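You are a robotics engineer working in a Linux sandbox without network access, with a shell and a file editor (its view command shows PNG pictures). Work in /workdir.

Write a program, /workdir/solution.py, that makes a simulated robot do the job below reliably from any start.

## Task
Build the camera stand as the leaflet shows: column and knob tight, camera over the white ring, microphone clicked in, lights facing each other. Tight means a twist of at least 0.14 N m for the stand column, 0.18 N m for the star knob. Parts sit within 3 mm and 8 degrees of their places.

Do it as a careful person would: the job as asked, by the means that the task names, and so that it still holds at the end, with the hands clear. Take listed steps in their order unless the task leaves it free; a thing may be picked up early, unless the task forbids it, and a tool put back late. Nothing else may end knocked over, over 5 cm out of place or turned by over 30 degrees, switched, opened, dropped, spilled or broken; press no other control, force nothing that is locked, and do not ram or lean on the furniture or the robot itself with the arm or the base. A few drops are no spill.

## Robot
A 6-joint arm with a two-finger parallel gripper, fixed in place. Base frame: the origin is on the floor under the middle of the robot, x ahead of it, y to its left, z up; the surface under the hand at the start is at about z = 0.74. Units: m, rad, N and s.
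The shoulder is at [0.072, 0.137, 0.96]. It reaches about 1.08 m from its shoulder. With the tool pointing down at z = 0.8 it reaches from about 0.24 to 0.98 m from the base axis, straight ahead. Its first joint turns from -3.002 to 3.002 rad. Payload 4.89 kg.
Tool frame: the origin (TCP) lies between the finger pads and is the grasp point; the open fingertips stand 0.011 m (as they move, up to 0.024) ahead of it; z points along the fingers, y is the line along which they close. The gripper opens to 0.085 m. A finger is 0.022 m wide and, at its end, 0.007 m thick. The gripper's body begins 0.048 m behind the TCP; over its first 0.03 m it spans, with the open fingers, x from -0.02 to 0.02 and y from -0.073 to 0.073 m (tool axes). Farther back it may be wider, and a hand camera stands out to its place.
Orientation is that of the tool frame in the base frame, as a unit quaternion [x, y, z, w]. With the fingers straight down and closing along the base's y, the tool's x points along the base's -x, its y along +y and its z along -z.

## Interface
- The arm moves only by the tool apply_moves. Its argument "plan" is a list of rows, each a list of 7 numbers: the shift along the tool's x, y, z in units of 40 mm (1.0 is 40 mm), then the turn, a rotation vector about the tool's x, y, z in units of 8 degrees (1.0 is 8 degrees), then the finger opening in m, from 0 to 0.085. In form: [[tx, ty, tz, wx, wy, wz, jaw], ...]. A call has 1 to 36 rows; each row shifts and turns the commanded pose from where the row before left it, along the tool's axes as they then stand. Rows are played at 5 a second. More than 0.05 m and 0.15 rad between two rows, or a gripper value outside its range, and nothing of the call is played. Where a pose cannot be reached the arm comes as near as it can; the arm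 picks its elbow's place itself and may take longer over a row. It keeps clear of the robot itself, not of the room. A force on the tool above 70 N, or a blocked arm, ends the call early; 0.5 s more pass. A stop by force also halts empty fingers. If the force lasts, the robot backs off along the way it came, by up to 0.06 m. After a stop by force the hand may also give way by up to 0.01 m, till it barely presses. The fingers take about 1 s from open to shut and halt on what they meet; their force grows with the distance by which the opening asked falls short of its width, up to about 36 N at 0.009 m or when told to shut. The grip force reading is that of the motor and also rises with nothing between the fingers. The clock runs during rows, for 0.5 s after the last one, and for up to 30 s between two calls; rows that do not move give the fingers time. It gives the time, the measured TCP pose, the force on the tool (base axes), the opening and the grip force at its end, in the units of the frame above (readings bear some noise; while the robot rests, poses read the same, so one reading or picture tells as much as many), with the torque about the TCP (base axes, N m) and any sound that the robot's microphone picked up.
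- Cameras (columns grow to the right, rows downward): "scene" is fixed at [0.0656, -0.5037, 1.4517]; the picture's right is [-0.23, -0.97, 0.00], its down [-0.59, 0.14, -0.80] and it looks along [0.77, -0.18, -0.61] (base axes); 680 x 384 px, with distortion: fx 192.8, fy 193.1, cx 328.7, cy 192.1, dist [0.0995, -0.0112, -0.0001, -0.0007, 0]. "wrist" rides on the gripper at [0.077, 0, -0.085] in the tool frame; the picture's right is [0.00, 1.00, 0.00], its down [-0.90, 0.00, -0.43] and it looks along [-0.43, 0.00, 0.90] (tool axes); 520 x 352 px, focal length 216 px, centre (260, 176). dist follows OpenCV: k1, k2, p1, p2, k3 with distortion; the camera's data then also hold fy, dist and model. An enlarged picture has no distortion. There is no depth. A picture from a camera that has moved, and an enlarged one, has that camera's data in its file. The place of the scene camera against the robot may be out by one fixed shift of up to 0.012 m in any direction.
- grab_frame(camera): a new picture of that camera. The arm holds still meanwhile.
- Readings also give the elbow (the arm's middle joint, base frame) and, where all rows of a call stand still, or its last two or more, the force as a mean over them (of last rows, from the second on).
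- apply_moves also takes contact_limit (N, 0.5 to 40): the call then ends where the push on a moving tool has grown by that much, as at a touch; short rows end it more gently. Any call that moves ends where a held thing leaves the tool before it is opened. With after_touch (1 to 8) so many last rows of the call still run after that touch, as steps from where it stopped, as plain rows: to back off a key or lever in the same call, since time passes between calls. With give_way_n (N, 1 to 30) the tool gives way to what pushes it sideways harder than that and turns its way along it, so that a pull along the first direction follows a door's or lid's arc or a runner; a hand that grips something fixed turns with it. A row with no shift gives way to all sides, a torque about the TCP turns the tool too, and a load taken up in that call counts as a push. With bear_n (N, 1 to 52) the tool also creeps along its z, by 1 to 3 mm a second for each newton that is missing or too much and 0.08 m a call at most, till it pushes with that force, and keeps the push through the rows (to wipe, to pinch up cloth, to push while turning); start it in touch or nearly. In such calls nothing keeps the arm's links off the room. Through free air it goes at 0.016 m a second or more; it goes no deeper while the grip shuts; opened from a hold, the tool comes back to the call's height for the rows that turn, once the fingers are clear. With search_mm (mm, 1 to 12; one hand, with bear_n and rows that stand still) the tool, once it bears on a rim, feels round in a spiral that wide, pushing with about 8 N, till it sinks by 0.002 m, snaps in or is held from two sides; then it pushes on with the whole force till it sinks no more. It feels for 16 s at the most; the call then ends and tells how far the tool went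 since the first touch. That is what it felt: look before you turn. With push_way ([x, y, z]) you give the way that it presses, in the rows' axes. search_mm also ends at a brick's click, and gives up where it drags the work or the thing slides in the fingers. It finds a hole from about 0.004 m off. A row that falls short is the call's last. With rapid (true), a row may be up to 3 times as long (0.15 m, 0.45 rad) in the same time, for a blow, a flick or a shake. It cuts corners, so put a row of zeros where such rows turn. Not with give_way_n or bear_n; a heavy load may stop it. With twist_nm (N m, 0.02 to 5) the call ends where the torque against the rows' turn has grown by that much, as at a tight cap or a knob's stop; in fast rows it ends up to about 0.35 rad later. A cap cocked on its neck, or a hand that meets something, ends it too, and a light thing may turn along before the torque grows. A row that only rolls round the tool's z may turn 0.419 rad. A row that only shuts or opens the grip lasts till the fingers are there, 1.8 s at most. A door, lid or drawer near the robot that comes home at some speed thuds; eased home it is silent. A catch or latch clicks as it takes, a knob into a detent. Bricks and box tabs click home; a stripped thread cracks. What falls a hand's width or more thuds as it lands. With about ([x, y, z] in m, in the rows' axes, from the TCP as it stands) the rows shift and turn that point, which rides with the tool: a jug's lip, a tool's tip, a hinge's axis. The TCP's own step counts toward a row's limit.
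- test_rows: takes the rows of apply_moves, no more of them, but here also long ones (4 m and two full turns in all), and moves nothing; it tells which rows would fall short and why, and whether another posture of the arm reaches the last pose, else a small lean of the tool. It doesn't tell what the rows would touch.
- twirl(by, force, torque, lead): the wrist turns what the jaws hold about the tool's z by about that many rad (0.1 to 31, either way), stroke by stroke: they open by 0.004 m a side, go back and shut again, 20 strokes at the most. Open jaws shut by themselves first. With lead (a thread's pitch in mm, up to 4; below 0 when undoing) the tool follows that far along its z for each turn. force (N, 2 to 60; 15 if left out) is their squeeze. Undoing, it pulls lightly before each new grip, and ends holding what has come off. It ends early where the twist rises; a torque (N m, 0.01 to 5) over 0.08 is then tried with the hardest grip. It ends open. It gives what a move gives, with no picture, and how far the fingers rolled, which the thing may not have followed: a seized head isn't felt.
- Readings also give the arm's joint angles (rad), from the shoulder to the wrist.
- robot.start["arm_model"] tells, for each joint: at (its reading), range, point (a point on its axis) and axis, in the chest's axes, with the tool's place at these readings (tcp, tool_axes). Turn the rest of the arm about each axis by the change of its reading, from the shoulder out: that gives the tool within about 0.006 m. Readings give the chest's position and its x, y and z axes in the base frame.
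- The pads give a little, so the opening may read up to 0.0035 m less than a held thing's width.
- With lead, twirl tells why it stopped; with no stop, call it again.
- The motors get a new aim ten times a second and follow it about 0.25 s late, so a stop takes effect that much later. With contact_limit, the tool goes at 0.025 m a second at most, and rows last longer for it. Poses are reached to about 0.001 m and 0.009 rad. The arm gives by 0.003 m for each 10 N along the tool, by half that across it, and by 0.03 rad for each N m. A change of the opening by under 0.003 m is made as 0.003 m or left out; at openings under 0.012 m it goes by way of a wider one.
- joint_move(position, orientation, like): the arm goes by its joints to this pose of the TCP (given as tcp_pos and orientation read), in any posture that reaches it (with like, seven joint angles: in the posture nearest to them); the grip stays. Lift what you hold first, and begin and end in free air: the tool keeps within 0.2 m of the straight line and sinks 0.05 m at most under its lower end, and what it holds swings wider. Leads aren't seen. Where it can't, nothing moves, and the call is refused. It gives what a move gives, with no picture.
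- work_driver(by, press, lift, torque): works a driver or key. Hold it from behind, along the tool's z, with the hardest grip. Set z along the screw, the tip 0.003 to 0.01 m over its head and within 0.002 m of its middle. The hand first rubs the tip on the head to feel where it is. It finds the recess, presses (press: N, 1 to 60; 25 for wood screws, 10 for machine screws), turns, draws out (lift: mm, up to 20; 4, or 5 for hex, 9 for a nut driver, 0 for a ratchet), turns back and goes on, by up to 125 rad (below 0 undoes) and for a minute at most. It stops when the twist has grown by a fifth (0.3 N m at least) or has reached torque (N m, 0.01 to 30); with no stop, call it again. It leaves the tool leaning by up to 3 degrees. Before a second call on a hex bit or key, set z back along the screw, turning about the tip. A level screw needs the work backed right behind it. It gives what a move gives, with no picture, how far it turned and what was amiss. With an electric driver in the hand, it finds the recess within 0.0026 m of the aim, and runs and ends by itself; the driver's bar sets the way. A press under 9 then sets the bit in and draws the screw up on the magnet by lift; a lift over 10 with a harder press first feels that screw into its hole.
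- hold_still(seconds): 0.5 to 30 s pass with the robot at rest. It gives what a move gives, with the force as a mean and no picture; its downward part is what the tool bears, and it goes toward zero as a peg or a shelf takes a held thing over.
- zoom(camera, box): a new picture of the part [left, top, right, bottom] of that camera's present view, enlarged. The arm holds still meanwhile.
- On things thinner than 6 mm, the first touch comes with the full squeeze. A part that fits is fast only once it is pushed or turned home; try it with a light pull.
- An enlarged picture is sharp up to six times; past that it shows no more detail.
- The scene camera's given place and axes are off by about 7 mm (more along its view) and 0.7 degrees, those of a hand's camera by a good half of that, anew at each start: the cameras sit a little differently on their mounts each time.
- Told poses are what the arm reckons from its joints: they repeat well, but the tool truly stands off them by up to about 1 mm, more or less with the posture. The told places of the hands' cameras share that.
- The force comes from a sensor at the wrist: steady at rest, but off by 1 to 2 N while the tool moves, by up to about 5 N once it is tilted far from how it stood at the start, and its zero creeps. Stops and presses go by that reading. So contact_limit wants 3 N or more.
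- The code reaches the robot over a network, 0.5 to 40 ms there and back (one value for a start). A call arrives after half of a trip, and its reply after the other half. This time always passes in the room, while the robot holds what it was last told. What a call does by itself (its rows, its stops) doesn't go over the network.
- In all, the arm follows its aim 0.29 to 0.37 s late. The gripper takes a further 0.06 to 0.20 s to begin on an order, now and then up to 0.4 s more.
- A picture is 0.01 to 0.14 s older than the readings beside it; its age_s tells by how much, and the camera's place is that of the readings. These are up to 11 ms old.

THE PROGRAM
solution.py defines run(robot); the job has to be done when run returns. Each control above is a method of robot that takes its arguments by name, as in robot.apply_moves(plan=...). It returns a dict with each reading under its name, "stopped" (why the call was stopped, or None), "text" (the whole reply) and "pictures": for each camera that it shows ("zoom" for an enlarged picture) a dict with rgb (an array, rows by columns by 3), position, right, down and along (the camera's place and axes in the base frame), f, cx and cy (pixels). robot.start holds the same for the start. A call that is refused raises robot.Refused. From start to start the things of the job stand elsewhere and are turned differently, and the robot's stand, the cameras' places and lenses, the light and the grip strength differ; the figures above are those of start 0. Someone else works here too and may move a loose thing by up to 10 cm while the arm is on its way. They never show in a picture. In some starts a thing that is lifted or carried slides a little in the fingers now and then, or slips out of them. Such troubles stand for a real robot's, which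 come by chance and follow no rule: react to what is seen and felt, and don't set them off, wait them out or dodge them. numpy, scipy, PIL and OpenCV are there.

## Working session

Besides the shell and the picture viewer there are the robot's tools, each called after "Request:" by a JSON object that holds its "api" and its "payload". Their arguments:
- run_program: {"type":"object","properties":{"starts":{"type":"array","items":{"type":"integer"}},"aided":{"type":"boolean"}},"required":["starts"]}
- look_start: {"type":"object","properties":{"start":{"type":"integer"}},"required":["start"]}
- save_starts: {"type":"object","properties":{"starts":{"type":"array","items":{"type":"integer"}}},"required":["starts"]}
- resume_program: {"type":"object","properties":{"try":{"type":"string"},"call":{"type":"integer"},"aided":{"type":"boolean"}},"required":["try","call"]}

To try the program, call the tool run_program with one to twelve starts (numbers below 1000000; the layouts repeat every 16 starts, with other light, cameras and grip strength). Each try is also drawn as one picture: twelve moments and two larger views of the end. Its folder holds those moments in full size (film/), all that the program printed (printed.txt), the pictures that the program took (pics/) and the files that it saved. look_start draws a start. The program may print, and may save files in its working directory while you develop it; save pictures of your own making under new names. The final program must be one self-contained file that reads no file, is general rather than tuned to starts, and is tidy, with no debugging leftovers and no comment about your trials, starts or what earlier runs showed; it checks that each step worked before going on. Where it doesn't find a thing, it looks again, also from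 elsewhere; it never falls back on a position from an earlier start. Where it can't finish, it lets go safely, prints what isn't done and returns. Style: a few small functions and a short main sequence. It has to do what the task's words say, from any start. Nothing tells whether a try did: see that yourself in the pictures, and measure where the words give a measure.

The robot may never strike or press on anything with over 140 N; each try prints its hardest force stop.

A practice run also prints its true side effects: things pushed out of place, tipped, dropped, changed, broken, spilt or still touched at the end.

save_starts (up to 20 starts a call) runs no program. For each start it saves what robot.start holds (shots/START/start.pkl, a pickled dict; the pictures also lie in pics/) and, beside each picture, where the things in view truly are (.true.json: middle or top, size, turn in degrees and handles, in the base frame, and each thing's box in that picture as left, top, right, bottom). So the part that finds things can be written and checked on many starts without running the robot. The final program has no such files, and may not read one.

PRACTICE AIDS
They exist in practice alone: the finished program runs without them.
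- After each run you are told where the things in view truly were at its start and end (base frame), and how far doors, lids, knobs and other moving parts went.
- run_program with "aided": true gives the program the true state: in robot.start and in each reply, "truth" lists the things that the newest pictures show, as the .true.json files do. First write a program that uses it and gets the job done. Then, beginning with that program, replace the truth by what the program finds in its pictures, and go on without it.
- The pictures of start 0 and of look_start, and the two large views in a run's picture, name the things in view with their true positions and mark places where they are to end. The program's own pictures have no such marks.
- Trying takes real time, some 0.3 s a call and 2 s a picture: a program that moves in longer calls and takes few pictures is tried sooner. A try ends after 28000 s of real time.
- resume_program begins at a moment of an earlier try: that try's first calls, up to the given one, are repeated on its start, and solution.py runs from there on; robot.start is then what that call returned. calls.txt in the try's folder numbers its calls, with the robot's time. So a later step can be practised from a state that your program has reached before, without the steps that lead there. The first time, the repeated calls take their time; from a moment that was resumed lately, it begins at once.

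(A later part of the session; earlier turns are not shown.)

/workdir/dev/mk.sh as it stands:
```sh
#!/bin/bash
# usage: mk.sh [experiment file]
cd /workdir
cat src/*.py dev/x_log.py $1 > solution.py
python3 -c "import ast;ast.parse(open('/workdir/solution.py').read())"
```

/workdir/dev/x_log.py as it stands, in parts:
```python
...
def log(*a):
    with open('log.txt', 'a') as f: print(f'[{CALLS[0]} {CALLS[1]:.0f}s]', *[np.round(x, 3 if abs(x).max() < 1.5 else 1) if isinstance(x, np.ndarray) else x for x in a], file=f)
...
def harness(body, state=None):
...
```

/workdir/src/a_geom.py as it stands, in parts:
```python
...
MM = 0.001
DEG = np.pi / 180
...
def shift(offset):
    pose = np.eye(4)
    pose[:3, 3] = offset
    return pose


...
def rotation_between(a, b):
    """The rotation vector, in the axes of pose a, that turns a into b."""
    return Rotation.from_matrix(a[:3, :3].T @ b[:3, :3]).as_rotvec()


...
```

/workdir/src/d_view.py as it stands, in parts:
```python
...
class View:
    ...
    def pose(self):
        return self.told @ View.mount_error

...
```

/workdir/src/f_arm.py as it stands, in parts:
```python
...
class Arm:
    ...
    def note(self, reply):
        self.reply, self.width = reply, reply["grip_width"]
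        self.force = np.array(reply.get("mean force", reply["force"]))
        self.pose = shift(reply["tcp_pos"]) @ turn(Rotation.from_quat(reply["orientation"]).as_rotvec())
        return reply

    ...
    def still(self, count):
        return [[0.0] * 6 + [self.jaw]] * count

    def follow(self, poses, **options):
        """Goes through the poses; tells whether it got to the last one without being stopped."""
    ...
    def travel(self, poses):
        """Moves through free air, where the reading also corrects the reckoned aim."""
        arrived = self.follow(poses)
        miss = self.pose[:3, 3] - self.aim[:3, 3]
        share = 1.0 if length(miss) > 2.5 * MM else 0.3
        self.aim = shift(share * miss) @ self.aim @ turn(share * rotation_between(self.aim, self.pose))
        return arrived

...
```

```bash
cd /workdir; cat runs/019*/log.txt | cut -c1-260
```

```text
[17 42s] calibrated [ 0.623 -0.194  0.74 ] [0.733 0.732 0.764 0.783 0.696 0.725] [  4.9   0.3 -10.3   0.2  -0.4  -0.2]
[43 99s] base base 0.56 err [ 1.1 -0.7  0. ] tilt 0v0 yaw 0.1
[43 99s] found cream board 0.69 err [ 0.5 -0.4  0. ] tilt 0v0 yaw 0.0 [0.46]
[43 99s] found white board 0.54 err [ 0.6 -0.7  0. ] tilt 0v0 yaw 0.1 [0.29]
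[43 99s] found camera arm 0.8 err [ 1.1 -0.3  0.2] tilt 0v0 yaw 0.0 [0.54]
[43 99s] found stand column 0.62 err [ 0.1 -0.8 -0.2] tilt 90v89 [0.32]
[43 99s] found cube camera 0.6 err [ 0.5 -0.4  0.7] tilt 0v0 yaw 0.5 [0.1]
[43 99s] found film light 0.63 err [ 0.1 -0.7 -0.1] tilt 0v0 yaw -0.8 [0.64]
[43 99s] found film light 0.62 err [ 0.3 -0.5  0. ] tilt 0v0 yaw 0.2 [0.12]
[43 99s] found star knob 0.77 err [ 0.5 -0.3 -0.4] tilt 0v0 [0.23]
[43 99s] found microphone 0.61 err [ 0.4 -0.4  0.2] tilt 90v91 [0.14]
[43 99s] found stop collar 0.79 err [ 0.7 -0.8 -0.3] tilt 0v0 [0.15]
[43 99s] found brass washer 0.78 err [ 0.8 -0.6 -1. ] tilt 31v28 [0.15]
[43 99s] found counterweight 0.59 err [ 0.8 -0.6 -0.5] tilt 20v18 [0.44]
[43 99s] found lamp post 0.51 err [ 0.4 -0.2 -0.2] tilt 0v0 yaw -0.8 [0.48]
[43 99s] found lamp post 0.48 err [ 0.6 -0.4 -0.4] tilt 0v0 yaw -1.5 [0.36]
[43 99s] found leaflet 0.58 err [ 0.7 -0.3  0. ] tilt 27v0 yaw 0.5 BAD [0.14]
[43 99s] ===== STATE 1 stand column
[44 130s] grip stand column 2.23 direct 2.23 lean 60 stop None
[51 147s] inspect stand column 0.69 err [-0.3 -0.8  0.2] tilt 89v89 [-0.391 -0.015  0.399]
[51 147s] grip stand column 2.16 direct 2.16 lean 60 stop None
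[54 154s] grasped 0.0281 0.028 [1.7 0.8 0.3] [ 0.047 -0.156 -0.32 ]
[63 171s] parent base 0.63 err [ 1.3 -0.8  0. ] tilt 0v0 yaw 0.2 [ 0.2 -0.  -1.5] 0.1
[64 171s] held stand column 0.63 err [ 0.9 -0.4  0.6] tilt 2v0 0.63 [-0.445 -0.347 -0.926] [-0.  -1.9 -0.2]
[66 174s] lowered [-0.4 -0.3  8.8] [-0.5  1.7  1.6]
[67 180s]   < {'bear_n': 10, 'search_mm': 3} force: [-0.6, 2.0, 1.7] | mean force: [-0.53, 1.96, 6.57] | the tool went since the first touch: [-0.0015, 0.0001, -0.0073] | stopped in row 8: it sank and bears again, or is held from two sides; the commanded pose 
[67 180s] searched [-1.5  0.2  1.6] [-0.5  2.   6.6]
[73 189s] inspect stand column 0.64 err [ 0.6 -0.4 -1.2] tilt 0v0 [ 0.663 -0.759 -0.919]
[78 269s]   < {'by': 25, 'force': 30, 'torque': 0.18200000000000002, 'lead': 1.5} force: [-0.3, 0.1, 0.2] | mean force: [-0.37, -0.07, 0.35] | fingers rolled: 18.326 | strokes: 7
[79 317s]   < {'by': 25, 'force': 30, 'torque': 0.18200000000000002, 'lead': 1.5} force: [-0.4, 0.6, 0.4] | mean force: [-0.51, 0.58, 0.38] | fingers rolled: 6.772 | strokes: 5 | stopped: the twist at the wrist rose to the torque asked for
[82 324s]   < {'twist_nm': 0.28} force: [-0.3, 0.3, 0.1] | stopped in row 7: the torque grew by the amount asked; the commanded pose is now the measured one
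[82 324s] tight? True -0.26 0.0296
[94 340s] inspect stand column 0.7 err [ 0.4 -0.8 -0.1] tilt 0v0 [-0.631 -0.931 -0.566]
[94 340s] misfit [ 1.124 -0.566  0.001]
[94 340s] ===== STATE 2 stop collar
[95 343s] grip stop collar 0.31 direct 0.31 lean 0 stop None
[101 349s] inspect stop collar 0.78 err [ 0.4 -0.5  0.1] tilt 0v0 [-0.33   0.267  0.406]
[101 349s] grip stop collar 0.3 direct 0.3 lean 0 stop None
[104 356s] grasped 0.0335 0.034 [-0.56  0.51  0.85] [ 0.292 -0.462 -0.149]
[112 367s] parent stand column 0.71 err [ 0.8 -0.9 -0. ] tilt 0v0 [-0.421 -0.734 -0.51 ] -0.0
[113 367s] held stop collar 0.76 err [ 1.4 -0.4 -1.2] tilt 2v0 0.76 [-0.417 -0.492  1.391] [ 0.1 -1.8  0. ]
[115 372s] lowered [ 0.147  0.202 -0.562] [-1.6  1.   4.6]
[125 386s] inspect stop collar 0.76 err [ 0.3 -0.9 -0.3] tilt 0v0 [-0.465 -0.387  0.777]
[125 386s] misfit [ 1.246 -0.295  0.   ]
[125 386s] ===== STATE 3 camera arm
[126 388s] grip camera arm 0.34 direct 0.34 lean 0 stop None
[134 398s] inspect camera arm 0.82 err [ 0.9 -0.6 -0.4] tilt 0v0 yaw 0.0 [-0.184 -0.309 -0.653]
[134 398s] grip camera arm 0.36 direct 0.36 lean 0 stop None
[137 407s] grasped 0.0221 0.022 [-0.53  0.65  0.82] [-0.312 -0.012 -0.187]
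[142 417s]    MOVED microphone [0.802, -0.512, 0.759] -56.0 91
[146 420s] parent stand column 0.65 err [ 0.8 -0.9  0.5] tilt 0v0 [-0.295 -1.057  0.028] -0.0
[147 420s] held camera arm 0.87 err [ 0.8 -0.4 -0.2] tilt 0v0 yaw 0.3 0.87 [ 0.109 -0.731 -0.127] [-0.111  0.28  -0.08 ]
[149 426s] lowered [ 0.3  0.3 22.5] [-0.3  0.1 -1.1]
[150 430s]   < {'bear_n': 10, 'search_mm': 3} force: [-0.1, 0.2, 1.1] | mean force: [-1.55, 1.04, 3.02] | the tool went since the first touch: [-0.0006, 0.0002, -0.0227] | stopped in row 8: it sank and bears again, or is held from two sides; the commanded pose
[150 430s] searched [-0.619  0.746 -0.776] [-1.6  1.   3. ]
[158 440s] inspect camera arm 0.75 err [ 0.5 -0.5 -0.1] tilt 3v3 yaw 0.5 [-0.307 -0.826 -0.432]
[158 440s] misfit [1.1 0.3 3. ]
[158 440s] ===== STATE 4 brass washer
[159 444s] grip brass washer 0.88 direct 0.88 lean 15 stop None
[166 455s] inspect brass washer 0.72 err [ 0.4 -0.5 -1. ] tilt 27v28 [-0.366  0.032  0.063]
[166 455s] grip brass washer 0.79 direct 0.79 lean 0 stop None
[169 462s] grasped 0.0281 0.028 [-1.25 -0.23  0.86] [ 0.06  -0.312  0.171]
[178 476s] parent stand column 0.74 err [ 0.5 -0.9  0.9] tilt 0v0 [-0.619 -0.863  0.346] -0.0
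[179 476s] held brass washer 0.71 err [ 1.2 -0.7 -1.6] tilt 1v1 0.71 [-1.5 -0.3  0.5] [-0.023 -1.074  0.002]
[181 479s] lowered [ 0.166  0.248 -1.426] [-0.7  0.6  3.5]
[189 490s] inspect brass washer 0.76 err [ 0.9 -0.7  0.3] tilt 0v3 [-0.8 -0.   1.8]
[189 490s] misfit [1.377 0.771 0.   ]
[193 495s] arm yaw camera arm 0.83 err [ 0.8 -0.5 -0.4] tilt 3v3 yaw -0.3 0.57
[193 495s] ===== STATE 5 star knob
[194 499s] grip star knob 0.04 direct 0.04 lean 0 stop None
[200 506s] inspect star knob 0.77 err [ 0.6 -0.8 -0.4] tilt 0v0 [ 0.018 -0.453 -0.006]
[200 506s] grip star knob 0.04 direct 0.04 lean 0 stop None
[203 513s] grasped 0.0421 0.042 [-0.28  0.36  0.68] [-0.182  0.168 -0.29 ]
[210 522s] parent stand column 0.7 err [ 0.5 -1.2  1. ] tilt 0v0 [-0.644 -1.111  0.498] 0.0
[211 522s] held star knob 0.55 err [ 1.3 -0.9 -0.9] tilt 2v0 0.55 [-0.224 -0.369  0.103] [-0.2 -1.8  0.1]
[213 525s] lowered [0.362 0.441 0.033] [-0.6  1.8  3.9]
[221 535s] inspect star knob 0.75 err [ 0.3 -0.8 -0.3] tilt 0v0 [-0.389 -0.303  0.117]
[224 609s]   < {'by': 25, 'force': 30, 'torque': 0.23399999999999999, 'lead': 1.25} force: [-0.6, 0.4, 0.3] | mean force: [-0.64, 0.38, 0.08] | fingers rolled: 18.326 | strokes: 7
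[225 678s]   < {'by': 25, 'force': 30, 'torque': 0.23399999999999999, 'lead': 1.25} force: [0.0, 0.3, -0.1] | mean force: [0.08, 0.27, -0.03] | fingers rolled: 15.708 | strokes: 6
[226 716s]   < {'by': 25, 'force': 30, 'torque': 0.23399999999999999, 'lead': 1.25} force: [-0.1, -0.1, -0.2] | mean force: [-0.15, 0.01, -0.21] | fingers rolled: 4.067 | strokes: 4 | stopped: the twist at the wrist rose to the torque asked for
[229 721s]   < {'twist_nm': 0.36} force: [0.0, 0.4, -0.2] | stopped in row 3: the torque grew by the amount asked; the commanded pose is now the measured one
[229 721s] tight? True -0.049999999999999996 0.0408
[237 731s] inspect star knob 0.68 err [ 0.3 -0.6 -0.7] tilt 0v0 [-0.64  -0.749 -0.675]
[237 731s] misfit [ 0.985 -0.675  0.   ]
[241 736s] arm yaw camera arm 0.85 err [ 0.4 -0.2 -0.6] tilt 0v0 yaw -0.2 -0.32
[241 736s] ===== STATE 6 counterweight
[242 739s] grip counterweight 0.34 direct 0.34 lean 15 stop None
[248 746s] inspect counterweight 0.67 err [ 0.8 -1.2 -1.1] tilt 19v18 [-0.076 -0.537 -0.648]
[248 746s] grip counterweight 0.34 direct 0.34 lean 15 stop None
[251 752s] grasped 0.0333 0.034 [0.28 0.26 0.22] [-0.006 -0.03   0.185]
[258 763s] parent camera arm 0.81 err [-0.  -0.3 -0.1] tilt 0v0 yaw -0.3 [-0.546 -1.118  0.03 ] -0.0
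[259 763s] held counterweight 0.65 err [ 1.6 -0.7 -1.2] tilt 1v0 0.65 [-0.476 -0.696  0.101] [ 0.185  0.521 -0.024]
[261 766s] lowered [ 0.4  0.3 17.9] [ 1.4 -0.2 -2. ]
[262 782s]   < {'bear_n': 10, 'search_mm': 3} force: [-1.6, 0.5, 0.6] | mean force: [1.55, 0.14, 4.88] | the tool went since the first touch: [-0.0018, 0.0053, -0.0008] | stopped in row 8: it sank and bears again, or is held from two sides; the commanded pose 
[262 782s] searched [-1.   5.9 -1.7] [1.6 0.1 4.9]
[270 792s] inspect counterweight 0.71 err [ 0.8 -0.5 -0.4] tilt 0v0 [ 1.257 -0.811  1.254]
[270 792s] misfit [ 4.  -0.4  0. ]
[270 792s] TROUBLE the counterweight doesn't sit in its place
[271 795s] grip counterweight 0.18 direct 0.18 lean 0 stop None
[277 801s] inspect counterweight 0.75 err [ 1.1 -0.5 -0.5] tilt 0v0 [ 0.259 -0.002 -0.174]
[277 801s] grip counterweight 0.18 direct 0.18 lean 0 stop None
[280 807s] grasped 0.0335 0.034 [-0.23  0.65  0.43] [-0.1    0.205 -0.307]
[289 818s] parent camera arm 0.83 err [0.3 0.1 0.4] tilt 0v0 yaw -0.2 [-0.8  4.1  0.2] 4.0
[290 818s] held counterweight 0.74 err [ 1.8 -1.1 -1. ] tilt 2v0 0.74 [-1.018 -0.175  0.698] [-0.2  1.6  0. ]
[292 822s] lowered [ 0.651 -0.169 -1.409] [1.6 0.5 1.6]
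[300 832s] inspect counterweight 0.75 err [ 0.1 -0.9 -0.3] tilt 0v0 [-0.722 -0.404  0.846]
[300 832s] misfit [ 3.7 -0.3  0. ]
[300 832s] ===== STATE 7 cube camera
[301 834s] grip cube camera 0.32 direct 0.32 lean 0 stop None
[307 842s] inspect cube camera 0.81 err [ 0.3 -0.6  0.3] tilt 0v0 yaw 0.3 [-0.204 -0.195 -0.434]
[307 842s] grip cube camera 0.3 direct 0.3 lean 0 stop None
[310 848s] grasped 0.0421 0.042 [-0.22  0.57  0.13] [ 0.316 -0.434 -0.152]
[319 860s] parent camera arm 0.25 err [-0.2  6.2 -0. ] tilt 0v0 yaw -0.0 BAD [-0.2 -3.  -0.1] 4.2
[319 860s] TROUBLE the camera arm is not where it was
[345 916s] base base 0.56 err [ 0.7 -0.1  0. ] tilt 0v0 yaw -0.2
[345 916s] found cream board 0.69 err [ 0.5 -0.6  0. ] tilt 0v0 yaw 0.1 [0.48]
[345 916s] found white board 0.55 err [ 0.3 -0.6  0. ] tilt 0v0 yaw 0.1 [0.29]
[345 916s] found film light 0.63 err [ 0.1 -0.7  0.1] tilt 0v0 yaw -0.9 [0.59]
[345 916s] found film light 0.58 err [-0.2 -0.5  0.4] tilt 0v0 yaw -0.2 [0.12]
[345 916s] found microphone 0.61 err [ 0.6 -0.4  0.1] tilt 90v91 [0.08]
[345 916s] found lamp post 0.51 err [ 0.  -0.3  0.6] tilt 0v0 yaw -1.5 [0.45]
[345 916s] found lamp post 0.44 err [-0.2 -0.6  1.6] tilt 0v0 yaw 1.3 [0.35]
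[345 916s] found leaflet 0.58 err [ 1.1 -0.   0. ] tilt 27v0 yaw 0.5 BAD [0.33]
[352 957s] parent camera arm 0.25 err [-0.3  6.7  0.5] tilt 0v0 yaw -0.1 BAD [ 0.2 -2.2  0.5] 4.4
[352 957s] TROUBLE the camera arm is not where it was
[378 1013s] base base 0.56 err [ 1. -0.  0.] tilt 0v0 yaw -0.1
[378 1013s] found cream board 0.67 err [ 0.4 -0.3  0. ] tilt 0v0 yaw 0.0 [0.47]
[378 1013s] found white board 0.51 err [ 0.2 -0.5  0. ] tilt 0v0 yaw 0.0 [0.29]
[378 1013s] found film light 0.71 err [ 0.3 -0.7 -0.3] tilt 0v0 yaw -0.8 [0.67]
[378 1013s] found film light 0.68 err [ 0.3 -0.5 -0.3] tilt 0v0 yaw -0.2 [0.25]
[378 1013s] found microphone 0.63 err [ 0.5 -0.4 -0. ] tilt 90v91 [0.11]
[378 1013s] found lamp post 0.51 err [ 0.3 -0.3 -0.4] tilt 0v0 yaw 2.3 [0.46]
[378 1013s] found lamp post 0.46 err [ 0.1 -0.2 -0.5] tilt 0v0 yaw 0.4 [0.42]
[378 1013s] found leaflet 0.52 err [ 0.2 -0.2  0. ] tilt 27v0 yaw 0.5 BAD [0.12]
[385 1055s] parent camera arm 0.26 err [-0.2  6.2  0.5] tilt 0v0 yaw -0.2 BAD [-0.1 -2.6  0.6] 4.3
[385 1055s] TROUBLE the camera arm is not where it was
[411 1110s] base base 0.56 err [ 0.6 -0.2  0. ] tilt 0v0 yaw -0.2
[411 1110s] found cream board 0.69 err [ 0.5 -0.5  0. ] tilt 0v0 yaw 0.1 [0.45]
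[411 1110s] found white board 0.53 err [ 0.3 -0.6  0. ] tilt 0v0 yaw 0.1 [0.29]
[411 1110s] found film light 0.65 err [-0.1 -0.6 -0. ] tilt 0v0 yaw -0.6 [0.61]
[411 1110s] found film light 0.62 err [ 0.2 -0.4 -0.1] tilt 0v0 yaw 0.2 [0.21]
[411 1110s] found microphone 0.58 err [ 0.3 -0.3  0.5] tilt 90v91 [0.14]
[411 1110s] found lamp post 0.45 err [ 0.  -0.7  0.5] tilt 0v0 yaw -2.4 [0.45]
[411 1110s] found lamp post 0.49 err [-263.8  173.9  -16.1] tilt 4v0 yaw -23.2 BAD [0.45]
[411 1110s] found leaflet 0.58 err [ 0.6 -0.1  0. ] tilt 27v0 yaw 0.5 BAD [0.15]
[418 1153s] parent camera arm 0.25 err [-0.1  6.5 -0.2] tilt 0v0 yaw 0.0 BAD [ 0.4 -2.4 -0.2] 4.5
[418 1153s] TROUBLE the camera arm is not where it was
[444 1208s] base base 0.56 err [ 0.7 -0.1  0. ] tilt 0v0 yaw -0.2
[444 1208s] found cream board 0.68 err [ 0.6 -0.5  0. ] tilt 0v0 yaw 0.1 [0.48]
[444 1208s] found white board 0.55 err [ 0.3 -0.6  0. ] tilt 0v0 yaw 0.1 [0.3]
[444 1208s] found film light 0.6 err [ 0.1 -0.7  0.1] tilt 0v0 yaw -0.9 [0.61]
[444 1208s] found film light 0.61 err [ 0.3 -0.4  0.5] tilt 2v0 yaw -0.1 [0.22]
[444 1208s] found microphone 0.65 err [ 0.6 -0.6 -0.1] tilt 90v91 [0.08]
[444 1208s] found lamp post 0.51 err [ 0.1 -0.2  0.5] tilt 0v0 yaw -1.4 [0.46]
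[444 1208s] found lamp post 0.46 err [ 0.  -0.3  1.1] tilt 0v0 yaw 1.3 [0.35]
[444 1208s] found leaflet 0.57 err [ 1.1 -0.2  0. ] tilt 27v0 yaw 0.5 BAD [0.33]
[451 1251s] parent camera arm 0.27 err [-0.1  6.3  0.1] tilt 0v0 yaw -0.0 BAD [ 0.3 -2.7  0. ] 4.5
[451 1251s] TROUBLE the camera arm is not where it was
[477 1306s] base base 0.56 err [ 1.1 -0.1  0. ] tilt 0v0 yaw -0.1
[477 1306s] found cream board 0.66 err [ 0.4 -0.4  0. ] tilt 0v0 yaw 0.0 [0.46]
[477 1306s] found white board 0.5 err [ 0.3 -0.6  0. ] tilt 0v0 yaw 0.0 [0.29]
[477 1306s] found film light 0.71 err [ 0.3 -0.6 -0.2] tilt 0v0 yaw -0.8 [0.67]
[477 1306s] found film light 0.67 err [ 0.4 -0.5 -0.2] tilt 0v0 yaw -0.3 [0.26]
[477 1306s] found microphone 0.6 err [ 0.4 -0.3  0.2] tilt 90v91 [0.11]
[477 1306s] found lamp post 0.5 err [ 0.2 -0.1 -0.5] tilt 0v0 yaw 1.8 [0.46]
[477 1306s] found lamp post 0.46 err [ 0.  -0.1 -0.4] tilt 0v0 yaw 1.1 [0.4]
[477 1306s] found leaflet 0.53 err [ 0.2 -0.3  0. ] tilt 27v0 yaw 0.5 BAD [0.12]
[484 1349s] parent camera arm 0.25 err [-0.2  6.3 -0.1] tilt 0v0 yaw -0.1 BAD [-0.2 -2.6 -0.1] 4.4
[484 1349s] TROUBLE the camera arm is not where it was
[510 1404s] base base 0.56 err [ 0.7 -0.1  0. ] tilt 0v0 yaw -0.2
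[510 1404s] found cream board 0.68 err [ 0.7 -0.4  0. ] tilt 0v0 yaw 0.0 [0.45]
[510 1404s] found white board 0.52 err [ 0.3 -0.6  0. ] tilt 0v0 yaw 0.1 [0.3]
[510 1404s] found film light 0.63 err [-0.1 -0.6 -0.1] tilt 0v0 yaw -0.8 [0.58]
[510 1404s] found film light 0.6 err [-0.  -0.4  0.2] tilt 0v0 yaw 0.1 [0.21]
[510 1404s] found microphone 0.6 err [ 0.4 -0.4  0.5] tilt 90v91 [0.13]
[510 1404s] found lamp post 0.46 err [ 0.5 -0.1 -0.9] tilt 0v0 yaw -1.8 [0.44]
[510 1404s] found lamp post 0.43 err [ 0.1  0.3 -0.3] tilt 0v0 yaw -1.4 [0.41]
[510 1404s] found leaflet 0.58 err [ 0.6 -0.2  0. ] tilt 27v0 yaw 0.5 BAD [0.15]
[517 1446s] parent camera arm 0.27 err [-0.2  6.4  0.3] tilt 0v0 yaw -0.1 BAD [ 0.2 -2.5  0.2] 4.4
[517 1446s] TROUBLE the camera arm is not where it was
[517 1446s] CRASH Traceback (most recent call last):
  File "solution.py", line 1348, in run
    try: body(w)
         ~~~~^^^
  File "solution.py", line 1278, in build
    carry_out(worker, step)
    ~~~~~~~~~^^^^^^^^^^^^^^
  File "solution.py", line 1269, in carry_out
    raise Trouble(f"the {step.kind.name} could not be mounted")
<run_path>.Trouble: the cube camera could not be mounted

[520 1450s] FINAL column 1.0, collar 0.7, arm 2.0 y4, washer 1.0, knob 0.9, counterweight 5.2 FAIL, camera 9.8 dz6.0 y4 t20 FAIL, microphone 411.9 dz-199.0 t91 FAIL, post 482.3 dz-10.5 y-3 FAIL, post 295.3 dz-10.5 y-3 FAIL, light 386.5 dz-95.5 y-101 FAIL, ligh
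[520 1450s] END 316 s cpu
```

```bash
cd /workdir; sed -n 259,266p runs/019_start18/calls.txt; cat > dev/e7.py <<'EOF'
def body(w):
    arm=w.arm; robot=w.robot; arm.aim=arm.pose; arm.jaw=0; tool=arm.pose
    def say(tag):
        r=arm.reply; log(tag,(arm.pose-tool)[:3,3]/MM,arm.force,rotation_between(tool,arm.pose)/DEG,r['stopped'] and r['stopped'][:70])
    def yaw():
        r=robot.grab_frame(camera='wrist'); log([(t['name'],t['centre'],t['yaw']) for t in r['truth'] if t['name'] in('camera arm','counterweight')])
    way=lambda:(-arm.pose[2,:3]).tolist()
    yaw()
    for name in 'ABC':
      for off in ([0,0],[-2.5,0],[-1.3,1.5],[-1.3,-1.5]):
        start=shift([off[0]*MM,off[1]*MM,0])@tool; arm.travel([start]); say(f'--{name} {off}')
        try:
            if name=='A': arm.follow([shift(-k*4*MM*Z)@start for k in range(1,8)],give_way_n=1.5,contact_limit=8)
            if name=='B': arm.note(robot.apply_moves(plan=arm.still(15),bear_n=8,give_way_n=1.5,push_way=way()))
            if name=='C': arm.note(robot.apply_moves(plan=arm.still(15),bear_n=8,push_way=way()))
        except robot.Refused as e: log('refused',e)
        say('in'); arm.aim=arm.pose
        arm.follow([shift([0,0,tool[2,3]-arm.pose[2,3]])@arm.aim]); yaw()
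run=harness(body)
EOF
dev/mk.sh dev/e7.py
```

```text
259 763.0 s zoom
260 764.5 s apply_moves
261 765.8 s apply_moves
262 782.1 s apply_moves
263 783.9 s apply_moves
264 787.1 s apply_moves
265 789.0 s apply_moves
266 789.0 s zoom
```

Request:
{"api": "resume_program", "payload": {"try": "019_start18", "call": 260, "aided": true}}

```text
start 18: the program ran to its end; ended at 829 s after 50 calls; force stops 0; side effects: rig weight is still touched; picture: runs/020_start18/film.png
truly, at the start (base frame, m): camera stand base middle [0.622, -0.193, 0.76], turned -87.0 degrees; stop collar middle [0.589, 0.04, 0.756], turned 8.0 degrees; camera arm middle [0.665, -0.56, 0.765], turned -90.0 degrees; brass washer middle [0.688, 0.245, 0.751], turned 91.0 degrees; counterweight middle [0.632, -0.631, 0.756], turned 94.0 degrees; cube camera middle [0.703, -0.474, 0.77], turned 120.0 degrees; lamp post middle [0.778, 0.19, 0.798], turned -90.0 degrees; film light middle [0.676, 0.126, 0.776], turned 58.0 degrees; lamp post middle [0.778, 0.13, 0.798], turned -90.0 degrees; film light middle [0.71, 0.042, 0.776], turned 82.0 degrees; stand column middle [0.61, 0.098, 0.763], turned 117.0 degrees; star knob middle [0.563, -0.442, 0.763], turned 61.0 degrees; microphone middle [0.798, -0.506, 0.759], turned 33.0 degrees; cream parts board middle [0.663, -0.49, 0.75], turned -90.0 degrees
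truly, at the end (base frame, m): camera stand base middle [0.622, -0.194, 0.76], turned -87.0 degrees; stop collar middle [0.692, -0.191, 0.903], turned 25.0 degrees; camera arm middle [0.665, -0.192, 0.928], turned -87.0 degrees; brass washer middle [0.692, -0.19, 0.933], turned -11.0 degrees; counterweight middle [0.759, -0.189, 0.958], turned 160.0 degrees; cube camera middle [0.703, -0.474, 0.77], turned 120.0 degrees; lamp post middle [0.778, 0.19, 0.798], turned -90.0 degrees; film light middle [0.676, 0.126, 0.776], turned 58.0 degrees; lamp post middle [0.778, 0.13, 0.798], turned -90.0 degrees; film light middle [0.71, 0.042, 0.776], turned 82.0 degrees; stand column middle [0.692, -0.19, 0.857], turned 19.0 degrees; star knob middle [0.692, -0.19, 0.953], turned 26.0 degrees; microphone middle [0.802, -0.512, 0.759], turned -56.0 degrees; camera stand leaflet middle [0.978, -0.393, 0.873], turned -87.0 degrees; white parts board middle [0.663, 0.11, 0.754], turned -90.0 degrees; cream parts board middle [0.663, -0.49, 0.75], turned -90.0 degrees
```

```bash
cd /workdir; cat runs/020*/log.txt | grep -v '  <' | cut -c1-250
```

```text
[2 0s] [('camera arm', [0.665, -0.192, 0.928], -87.0), ('counterweight', [0.761, -0.188, 0.962], 172.0)]
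[3 766s] --A [0, 0] [0.  0.  0.1] [-0.21 -0.27 -1.49] [0. 0. 0.] None
[4 767s] in [ 0.1  0.8 -7.8] [ 0.6  0.2 -2. ] [-0.103 -0.472  0.012] stopped in row 5: the force on the tool changed by as much as was aske
[6 768s] [('camera arm', [0.665, -0.192, 0.928], -87.0), ('counterweight', [0.762, -0.187, 0.962], 172.0)]
[7 770s] --A [-2.5, 0] [-2.  -0.8  0.7] [ 0.1 -0.1 -2. ] [-0.005  0.227  0.   ] None
[8 771s] in [-2.2  0.1 -6.2] [-0.7 -0.4 -0.8] [-0.005  0.227  0.   ] stopped in row 4: the force on the tool changed by as much as was aske
[10 772s] [('camera arm', [0.665, -0.192, 0.928], -87.0), ('counterweight', [0.759, -0.188, 0.962], 171.0)]
[11 773s] --A [-1.3, 1.5] [-1.   1.4  0.5] [ 0.  -0.2 -1.9] [-0.105 -0.359  0.012] None
[12 776s] in [  1.3   1.3 -25.8] [ 0.3 -0.2  1.5] [ 0.114  0.003 -0.015] None
[14 777s] [('camera arm', [0.665, -0.192, 0.928], -87.0), ('counterweight', [0.763, -0.187, 0.961], 169.0)]
[15 778s] --A [-1.3, -1.5] [-1.1 -1.3 -0.4] [ 0.  -0.1 -1.9] [ 0.116 -0.111 -0.015] None
[16 780s] in [-0.4 -1.5 -6.1] [-0.3 -0.4  0.5] [ 0.116 -0.111 -0.015] stopped in row 4: the force on the tool changed by as much as was aske
[18 781s] [('camera arm', [0.665, -0.192, 0.928], -87.0), ('counterweight', [0.761, -0.19, 0.962], 169.0)]
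[19 782s] --B [0, 0] [0.2 0.7 0.1] [-0.1 -0.5 -1.9] [ 0.116 -0.111 -0.015] None
[20 786s] in [  0.8   0.7 -26.2] [0.6 0.2 2.6] [ 0.352 -0.461 -0.049] None
[22 787s]    MOVED counterweight [0.762, -0.187, 0.958] 169.0 0
[22 787s] [('camera arm', [0.665, -0.192, 0.928], -87.0), ('counterweight', [0.762, -0.187, 0.958], 169.0)]
[23 788s] --B [-2.5, 0] [-2.7  0.3 -3.9] [-0.1 -0.2 -2. ] [-0.005  0.227  0.   ] None
[24 792s] in [-2.4  0.  -6. ] [-0.8  0.4  6.2] [ 0.003 -0.114 -0.   ] None
[26 793s] [('camera arm', [0.665, -0.192, 0.928], -87.0), ('counterweight', [0.759, -0.188, 0.958], 169.0)]
[27 794s] --B [-1.3, 1.5] [-1.9  2.5 -3.6] [ 0.  -0.3 -2. ] [ 0.09   0.344 -0.128] None
[28 798s] in [ -0.1   1.4 -13.9] [ 1.1 -0.6  3.8] [ 0.227  0.005 -0.03 ] None
[30 799s] [('camera arm', [0.665, -0.192, 0.928], -87.0), ('counterweight', [0.761, -0.187, 0.959], 159.0)]
[31 800s] --B [-1.3, -1.5] [-1.3 -1.6 -2.7] [-0.   0.  -1.7] [ 0.096  0.116 -0.129] None
[32 804s] in [-1.6 -0.1 -8. ] [-1.   1.2  5.5] [-0.578 -0.256 -0.04 ] None
[34 805s] [('camera arm', [0.665, -0.192, 0.928], -87.0), ('counterweight', [0.76, -0.189, 0.959], 159.0)]
[35 806s] --C [0, 0] [-0.2 -1.1 -2.4] [-0.3 -0.3 -2.2] [-0.018  0.114 -0.113] None
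[36 810s] in [  0.2   0.4 -13.3] [-2.   3.9  4. ] [-0.389  0.106 -0.295] None
[38 811s] [('camera arm', [0.665, -0.192, 0.928], -87.0), ('counterweight', [0.761, -0.19, 0.958], 160.0)]
[39 812s] --C [-2.5, 0] [-2.3 -1.8 -4.2] [ 0.  -0.4 -2.1] [0.598 0.014 0.151] None
[40 816s] in [-2.8 -1.6 -6.6] [-0.7 -0.1  6.1] [ 0.475 -0.216  0.052] None
[42 817s]    MOVED counterweight [0.758, -0.19, 0.958] 159.0 11
[42 817s] [('camera arm', [0.665, -0.192, 0.928], -87.0), ('counterweight', [0.758, -0.19, 0.958], 159.0)]
[43 818s] --C [-1.3, 1.5] [-1.2  1.7 -4. ] [-0.2 -0.3 -2. ] [0.157 0.116 0.326] None
[44 822s] in [ -0.1   1.3 -15. ] [ 2.5 -0.8  4.7] [ 0.263 -0.222  0.196] None
[46 823s] [('camera arm', [0.665, -0.192, 0.928], -87.0), ('counterweight', [0.76, -0.187, 0.959], 159.0)]
[47 824s] --C [-1.3, -1.5] [-2.5 -1.2 -3.4] [-0.2 -0.2 -2.1] [-0.039  0.341 -0.227] None
[48 828s] in [ -0.4   0.7 -13.5] [2.6 2.5 4.2] [-0.136 -0.359 -0.215] None
[50 829s] [('camera arm', [0.665, -0.192, 0.928], -87.0), ('counterweight', [0.759, -0.189, 0.958], 160.0)]
[50 829s] Traceback (most recent call last):
  File "solution.py", line 1350, in run
    try: final(w)
         ~~~~~^^^
  File "solution.py", line 1323, in final
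    b = w.built[0].pose; w.held = None; w.arm.set_jaw(.085); w.look(b[:3, 3] + .1 * Z, b[:3, 3] + [-.12, 0, .48], .22, 0)
        ~~~~~~~^^^
IndexError: list index out of range

[50 829s] END 1 s cpu
```

```bash
cd /workdir; ls; wc -l src/*.py dev/*.py; cat dev/mk.sh
```

```text
dev
pics
runs
shots
solution.py
src
start0
    80 src/a_geom.py
   103 src/b_shape.py
    80 src/c_parts.py
   190 src/d_view.py
   162 src/e_find.py
   123 src/f_arm.py
   125 src/g_plan.py
   234 src/h_work.py
   185 src/i_job.py
  1148 dev/_all.py
    65 dev/core.py
    13 dev/crop.py
    14 dev/d1.py
    36 dev/d2.py
    21 dev/d3.py
     4 dev/d4.py
    35 dev/d5.py
    22 dev/d6.py
    20 dev/d7.py
    18 dev/d8.py
    22 dev/d9.py
    44 dev/e1.py
    13 dev/e2.py
    24 dev/e3.py
    11 dev/e4.py
    31 dev/e5.py
    27 dev/e6.py
    19 dev/e7.py
     1 dev/e8.py
    13 dev/f1.py
    18 dev/f2.py
    11 dev/lst.py
    25 dev/mont.py
    47 dev/off.py
    20 dev/p1.py
    14 dev/q1.py
     7 dev/show.py
     8 dev/tile.py
    26 dev/x0.py
    71 dev/x_log.py
  3130 total
#!/bin/bash
# usage: mk.sh [experiment file]
cd /workdir
cat src/*.py dev/x_log.py $1 > solution.py
python3 -c "import ast;ast.parse(open('/workdir/solution.py').read())"
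```

```bash
cd /workdir; cat src/a_geom.py src/b_shape.py src/c_parts.py
```

```text
"""Builds the camera stand of the leaflet from the parts that lie on the table.

Every thing is a model made of boxes and discs. The models are fitted to the edges in the wrist camera's pictures,
and grasps and paths are checked against them. Poses are 4 x 4 matrices; the models' sizes are given in mm.
"""
from collections import namedtuple
from functools import cache
from itertools import chain, islice, product

import cv2
import numpy as np
from scipy.spatial.transform import Rotation

MM = 0.001
DEG = np.pi / 180
X, Y, Z = np.eye(3)
TABLE = 0.74


class Trouble(Exception):
    """A step did not work out."""


class Lost(Trouble):
    """A thing is not where it was thought to be."""


# ---------------------------------------------------------------- geometry

def shift(offset):
    pose = np.eye(4)
    pose[:3, 3] = offset
    return pose


def turn(vector):
    pose = np.eye(4)
    pose[:3, :3] = Rotation.from_rotvec(vector).as_matrix()
    return pose


def turn_about(point, vector):
    return shift(point) @ turn(vector) @ shift(-np.asarray(point))


def inverse(pose):
    return np.linalg.inv(pose)


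def carry(pose, points):
    return points @ np.swapaxes(pose[..., :3, :3], -1, -2) + (pose[:3, 3] if pose.ndim == 2 else pose[..., None, :3, 3])


def unit(vectors):
    return vectors / (np.linalg.norm(vectors, axis=-1, keepdims=True) + 1e-12)


def length(vectors):
    return np.linalg.norm(vectors, axis=-1)


def rotation_between(a, b):
    """The rotation vector, in the axes of pose a, that turns a into b."""
    return Rotation.from_matrix(a[:3, :3].T @ b[:3, :3]).as_rotvec()


def swing(a, b):
    """The shortest rotation vector that turns direction a into direction b."""
    across = np.cross(a, b)
    return unit(across) * np.arctan2(length(across), np.dot(a, b))


def ramp(values, low, high):
    return np.clip((values - low) / (high - low), 0, 1)


def grid(*axes):
    return np.stack(np.meshgrid(*axes, indexing="ij"), -1).reshape(-1, len(axes))


# ---------------------------------------------------------------- models

PLAIN, BLACK, RED, ORANGE, BRASS, WHITE, DARK, BLUE, HIDDEN = range(9)
Solid = namedtuple("Solid", "round centre half paint fillet mark")


def box(wide, deep, low, high, paint, at=(0, 0), fillet=0.0, round=False, mark=0):
    return Solid(round, np.array([*at, (low + high) / 2]) * MM, np.array([wide, deep, high - low]) * MM / 2,
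                 paint, fillet * MM, mark)


def disc(across, low, high, paint, at=(0, 0), fillet=0.0):
    return box(across, across, low, high, paint, at, fillet, round=True)


def mark(across, height, paint, at=(0, 0), facing=1, round=True):
    """An outline on a level face: the mouth of a hole or a printed line."""
    return box(across, across, height, height, paint, at, round=round, mark=facing)


def spread(half, spacing):
    count = max(2, int(2 * half / spacing))
    return ((np.arange(count) + 0.5) / count * 2 - 1) * half


def edges_of(solid, spacing):
    """Yields (point, tangent, normal of one face, normal of the other, radius) along a solid's edges."""
    half = solid.half - solid.fillet
    if solid.round:
        count = max(12, int(2 * np.pi * half[0] / spacing))
        for angle, side in product(np.arange(count) * 2 * np.pi / count, [solid.mark] if solid.mark else [1, -1]):
            out = np.array([np.cos(angle), np.sin(angle), 0])
            yield out * half[0] + side * half[2] * Z, np.cross(side * Z, out), side * Z, out, solid.fillet
        for height, side in product([] if solid.mark else spread(half[2], spacing), [1, -1]):
            yield height * Z, side * Z, 0 * Z, 0 * Z, solid.half[0]
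        return
    for (i, j), a, b in product([(2, 0), (2, 1), (0, 1)], [1, -1], [1, -1]):
        if not solid.mark or (i == 2 and a == solid.mark):
            one, other = a * np.eye(3)[i], b * np.eye(3)[j]
            tangent = np.cross(one, other)
            for step in spread(half[3 - i - j], spacing) if half[3 - i - j] > 1.5 * MM else []:
                yield (one + other) * half + step * tangent, tangent, one, other, solid.fillet


class Shape:
    """A union of upright boxes and discs."""

    def __init__(self, *solids, spacing=2.5):
        self.solids = solids = sorted(solids, key=lambda s: abs(s.mark))
        bodies = [s for s in solids if not s.mark]
        self.round, self.centres, self.halves, self.paints = (np.array([s[k] for s in bodies]) for k in range(4))
        self.low, self.high = (self.centres - self.halves).min(0), (self.centres + self.halves).max(0)
        self.middle, self.radius = (self.low + self.high) / 2, length(self.high - self.low) / 2
        rows = [(s.centre + p, t, a, b * (not s.mark) + a * abs(s.mark), r, s.paint, k)
                for k, s in enumerate(solids) if s.paint != HIDDEN for p, t, a, b, r in edges_of(s, spacing * MM)]
        self.edges = [np.array(column) for column in zip(*rows)]
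        self.skin = np.array([s.centre + p + r * unit(a + b) for s in bodies for p, _, a, b, r in edges_of(s, spacing * MM)])

    def distance(self, points):
        """Signed distance of points from the surface."""
        best = np.full(points.shape[:-1], np.inf)
        for is_round, centre, half in zip(self.round, self.centres, self.halves):
            x, y, z = np.moveaxis(np.abs(points - centre), -1, 0)
            x, y = (np.hypot(x, y) - half[0], -1.0) if is_round else (x - half[0], y - half[1])
            z = z - half[2]
            outside = np.sqrt(np.maximum(x, 0) ** 2 + np.maximum(y, 0) ** 2 + np.maximum(z, 0) ** 2)
            best = np.minimum(best, outside + np.minimum(np.maximum(np.maximum(x, y), z), 0))
        return best

    def pierce(self, starts, ways):
        """Where lines enter and leave each solid; a line that misses leaves before it enters."""
        start = starts[:, None] - self.centres
        way = np.where(np.abs(ways) < 1e-9, 1e-9, ways)[:, None]
        one, other = (-self.halves - start) / way, (self.halves - start) / way
        enter, leave = np.minimum(one, other).max(-1), np.maximum(one, other).min(-1)
        a, b = (way[..., :2] ** 2).sum(-1), (start * way)[..., :2].sum(-1)
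        square = b * b - a * ((start[..., :2] ** 2).sum(-1) - self.halves[:, 0] ** 2)
        root = np.sign(square) * np.sqrt(np.abs(square))
        return (np.where(self.round, np.maximum(enter, (-b - root) / a), enter),
                np.where(self.round, np.minimum(leave, (-b + root) / a), leave))

    def hides(self, points, eye, beyond=0.0):
        enter, leave = self.pierce(points, unit(eye - points))
        return ((leave > enter) & (leave > beyond) & (enter < length(eye - points)[:, None])).any(1)

    def outline(self, eye):
        """The edges that show from the eye: points, tangents, outward normals, paints and groups (by solid and direction)."""
        points, tangents, one, other, radii, paints, owners = self.edges
        sight = unit(eye - points)
        a, b = (one * sight).sum(1), (other * sight).sum(1)
        side, printed = ~one.any(1), (one == other).all(1) & one.any(1)
        crease = (a > 0.1) & (b > 0.1) & (printed | ((radii == 0) & (paints == PLAIN)))
        normals = unit(np.cross(tangents, sight)) * np.where((a < 0) & (b > 0), -1, 1)[:, None]
        points = points + normals * radii[:, None]
        enter, leave = self.pierce(points + 0.4 * MM * (normals * ~crease[:, None] + (one + other) * crease[:, None]), sight)
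        hit = (leave > enter) & (owners[:, None] != np.arange(len(self.round)))
        alike = hit & (self.paints == paints[:, None]) & (paints != PLAIN)[:, None]
        shows = ((a * b < 0) | side | crease) & ~(hit & (leave > 1.2 * MM)).any(1) & ~alike.any(1)
        shows &= np.abs((tangents * sight).sum(1)) < 0.93
        groups = 3 * owners + np.abs(tangents).argmax(1)
        return points[shows], tangents[shows], normals[shows], paints[shows], groups[shows]


def frame(outer, inner, low, high, paint, at):
    """Four walls round a square opening."""
    wall, middle = (outer - inner) / 2, (outer + inner) / 4
    return [solid for s in (middle, -middle) for solid in (box(outer, wall, low, high, paint, (at[0], at[1] + s)),
                                                           box(wall, outer, low, high, paint, (at[0] + s, at[1])))]


def ring(across, height, bore, paint, fillet=0.0):
    return Shape(disc(across, 0, height, paint, fillet=fillet), mark(bore, height, PLAIN), mark(bore, 0, PLAIN, facing=-1))


class Kind:
    """rests: the sides that may be up, the usual one first. spins: how many turns about z look the same."""

    def __init__(self, name, shape, rests=(Z,), spins=1, holds=()):
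        self.name, self.shape, self.rests, self.spins, self.holds = name, shape, rests, spins, holds


Hold = namedtuple("Hold", "height width yaw along leans", defaults=[0, 0, range(-165, 181, 15)])
ROUND = 24
STUD, WHITE_RING, SOCKETS = (0, 70), (0, -45), [(115, -45), (-115, -45)]
PIN, JACK, CRADLE = (0, 70), (0, -60), (0, -115)
POST_HOLDERS, MIC_HOLDER = [(-80, 115), (-20, 115)], (-75, 110)

BASE = Kind("base", Shape(
    box(280, 220, 0, 18, HIDDEN), box(280, 220, 18, 18, DARK, mark=1), disc(44, 18, 25, PLAIN, STUD), disc(10, 25, 37, PLAIN, STUD),
    mark(101.5, 18.6, WHITE, WHITE_RING), mark(93.5, 18.6, DARK, WHITE_RING),
    *[box(26, 26, 18, 41, BLACK, at) for at in SOCKETS], spacing=2))
POST_BOARD = Kind("white board", Shape(
    box(260, 330, 0, 8, PLAIN), *[box(28, 28, 8, 28, PLAIN, at) for at in POST_HOLDERS], disc(9, 8, 19, PLAIN, (70, 100)), spacing=3))
MIC_BOARD = Kind("cream board", Shape(
    box(260, 330, 0, 8, PLAIN), disc(24, 8, 20, PLAIN, MIC_HOLDER), mark(6.5, 20, DARK, MIC_HOLDER), spacing=3))
LEAFLET = Kind("leaflet", Shape(box(420, 3, 0, 297, WHITE), box(420, 60, 30, 297, HIDDEN, (0, 30)), spacing=4), [unit(np.array([0, -0.45, 0.89]))])
COLUMN = Kind("stand column", Shape(
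    disc(28, 0, 90, PLAIN), disc(30, 90, 130, BLACK), disc(12, 130, 170, PLAIN), disc(8, 170, 185, PLAIN)),
    [X, Z], ROUND, [Hold(68, 28), Hold(122, 30, leans=[0])])
COLLAR = Kind("stop collar", ring(34, 16, 13, RED, 0.5), [Z, X], ROUND, [Hold(8, 34)])
WASHER = Kind("brass washer", ring(28, 9, 13, BRASS, 0.5), [Z, X], ROUND, [Hold(5, 28)])
WEIGHT = Kind("counterweight", ring(34, 22, 10, PLAIN), [Z, X], ROUND, [Hold(12, 34)])
ARM = Kind("camera arm", Shape(
    disc(34, 0, 18, BLACK), box(22, 178, 0, 14, BLACK, (0, -3), 0.5), disc(8, 14, 34, PLAIN, PIN),
    disc(16, 14, 24, PLAIN, JACK), mark(7, 24, DARK, JACK),
    *frame(52, 45, 0, 18, BLACK, CRADLE), *frame(52, 28, 0, 4, BLACK, CRADLE)),
    [Z, -Z, X, -X], 1, [Hold(7, 22, 90, -33), Hold(7, 22, 270, -33)])
KNOB = Kind("star knob", Shape(
    disc(21, 0, 13, BLACK), disc(37.5, 13, 30, BLACK, fillet=2.5),
    *[disc(16.5, 13, 30, BLACK, 12.7 * turn(k * 60 * DEG * Z)[:2, 0], 2.5) for k in range(6)]),
    [Z, -Z, unit(np.array([0.76, 0, 0.65]))], 6, [Hold(21, 42), Hold(21, 42, 30)])
CUBE = Kind("cube camera", Shape(
    disc(24, 0, 8, BLACK), box(42, 42, 8, 43.7, ORANGE, fillet=3), box(34, 34, 43.7, 44, BLACK)),
    [Z, -Z, X, unit(np.array([0.64, 0, 0.77]))], 4, [Hold(30, 42)])
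MIC = Kind("microphone", Shape(disc(6, 0, 9, BRASS), disc(16, 9, 33, BLACK), disc(22, 32, 64, BLACK, fillet=4)),
           [X], ROUND, [Hold(45, 22)])
POST = Kind("lamp post", Shape(box(14, 14, 0, 100, PLAIN)), [Z, X], 4, [Hold(85, 14)])
LIGHT = Kind("film light", Shape(
    box(26, 26, 0, 17, BLACK), box(54, 26, 16, 56, BLACK, fillet=2.5), box(48, 1.5, 19.5, 52.5, WHITE, (0, -13.7), fillet=0.7)),
    [Z, -Z, Y, -Y, X, -X], 1, [Hold(40, width, yaw) for yaw, width in ((0, 28), (90, 54), (180, 28), (270, 54))])

ROOM = Kind("table and walls", Shape(
    box(3000, 3000, -100, 0, HIDDEN), box(200, 3000, 0, 900, HIDDEN, (620, 0)),
    *[box(1500, 200, 0, 900, HIDDEN, (0, side * 800)) for side in (1, -1)], spacing=300))

CAMERA_MOUNT = shift([0.0767, 0, -0.0843]) @ turn(-25.5 * DEG * Y) @ turn(90 * DEG * Z)


def fingertip(jaw):
    """How far the fingertips stand ahead of the TCP at this opening."""
    return np.sqrt(0.0575 ** 2 - (jaw / 2 - 0.0055) ** 2) - 0.033


def hand_shape(jaw, margin=1.0):
    """The fingers, their links and the palm, in the tool frame."""
    tip, gap = fingertip(jaw) / MM, jaw / MM / 2
    solids = [box(76, 76, -140, -48, HIDDEN, round=True)]
    for side in (1, -1):
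        solids += [box(22 + 2 * margin, 8 + 2 * margin, tip - 38, tip + margin, HIDDEN, (0, side * (gap + 4))),
                   box(40, 32, tip - 75, tip - 36, HIDDEN, (0, side * (gap + 15)))]
    return Shape(*solids)
```

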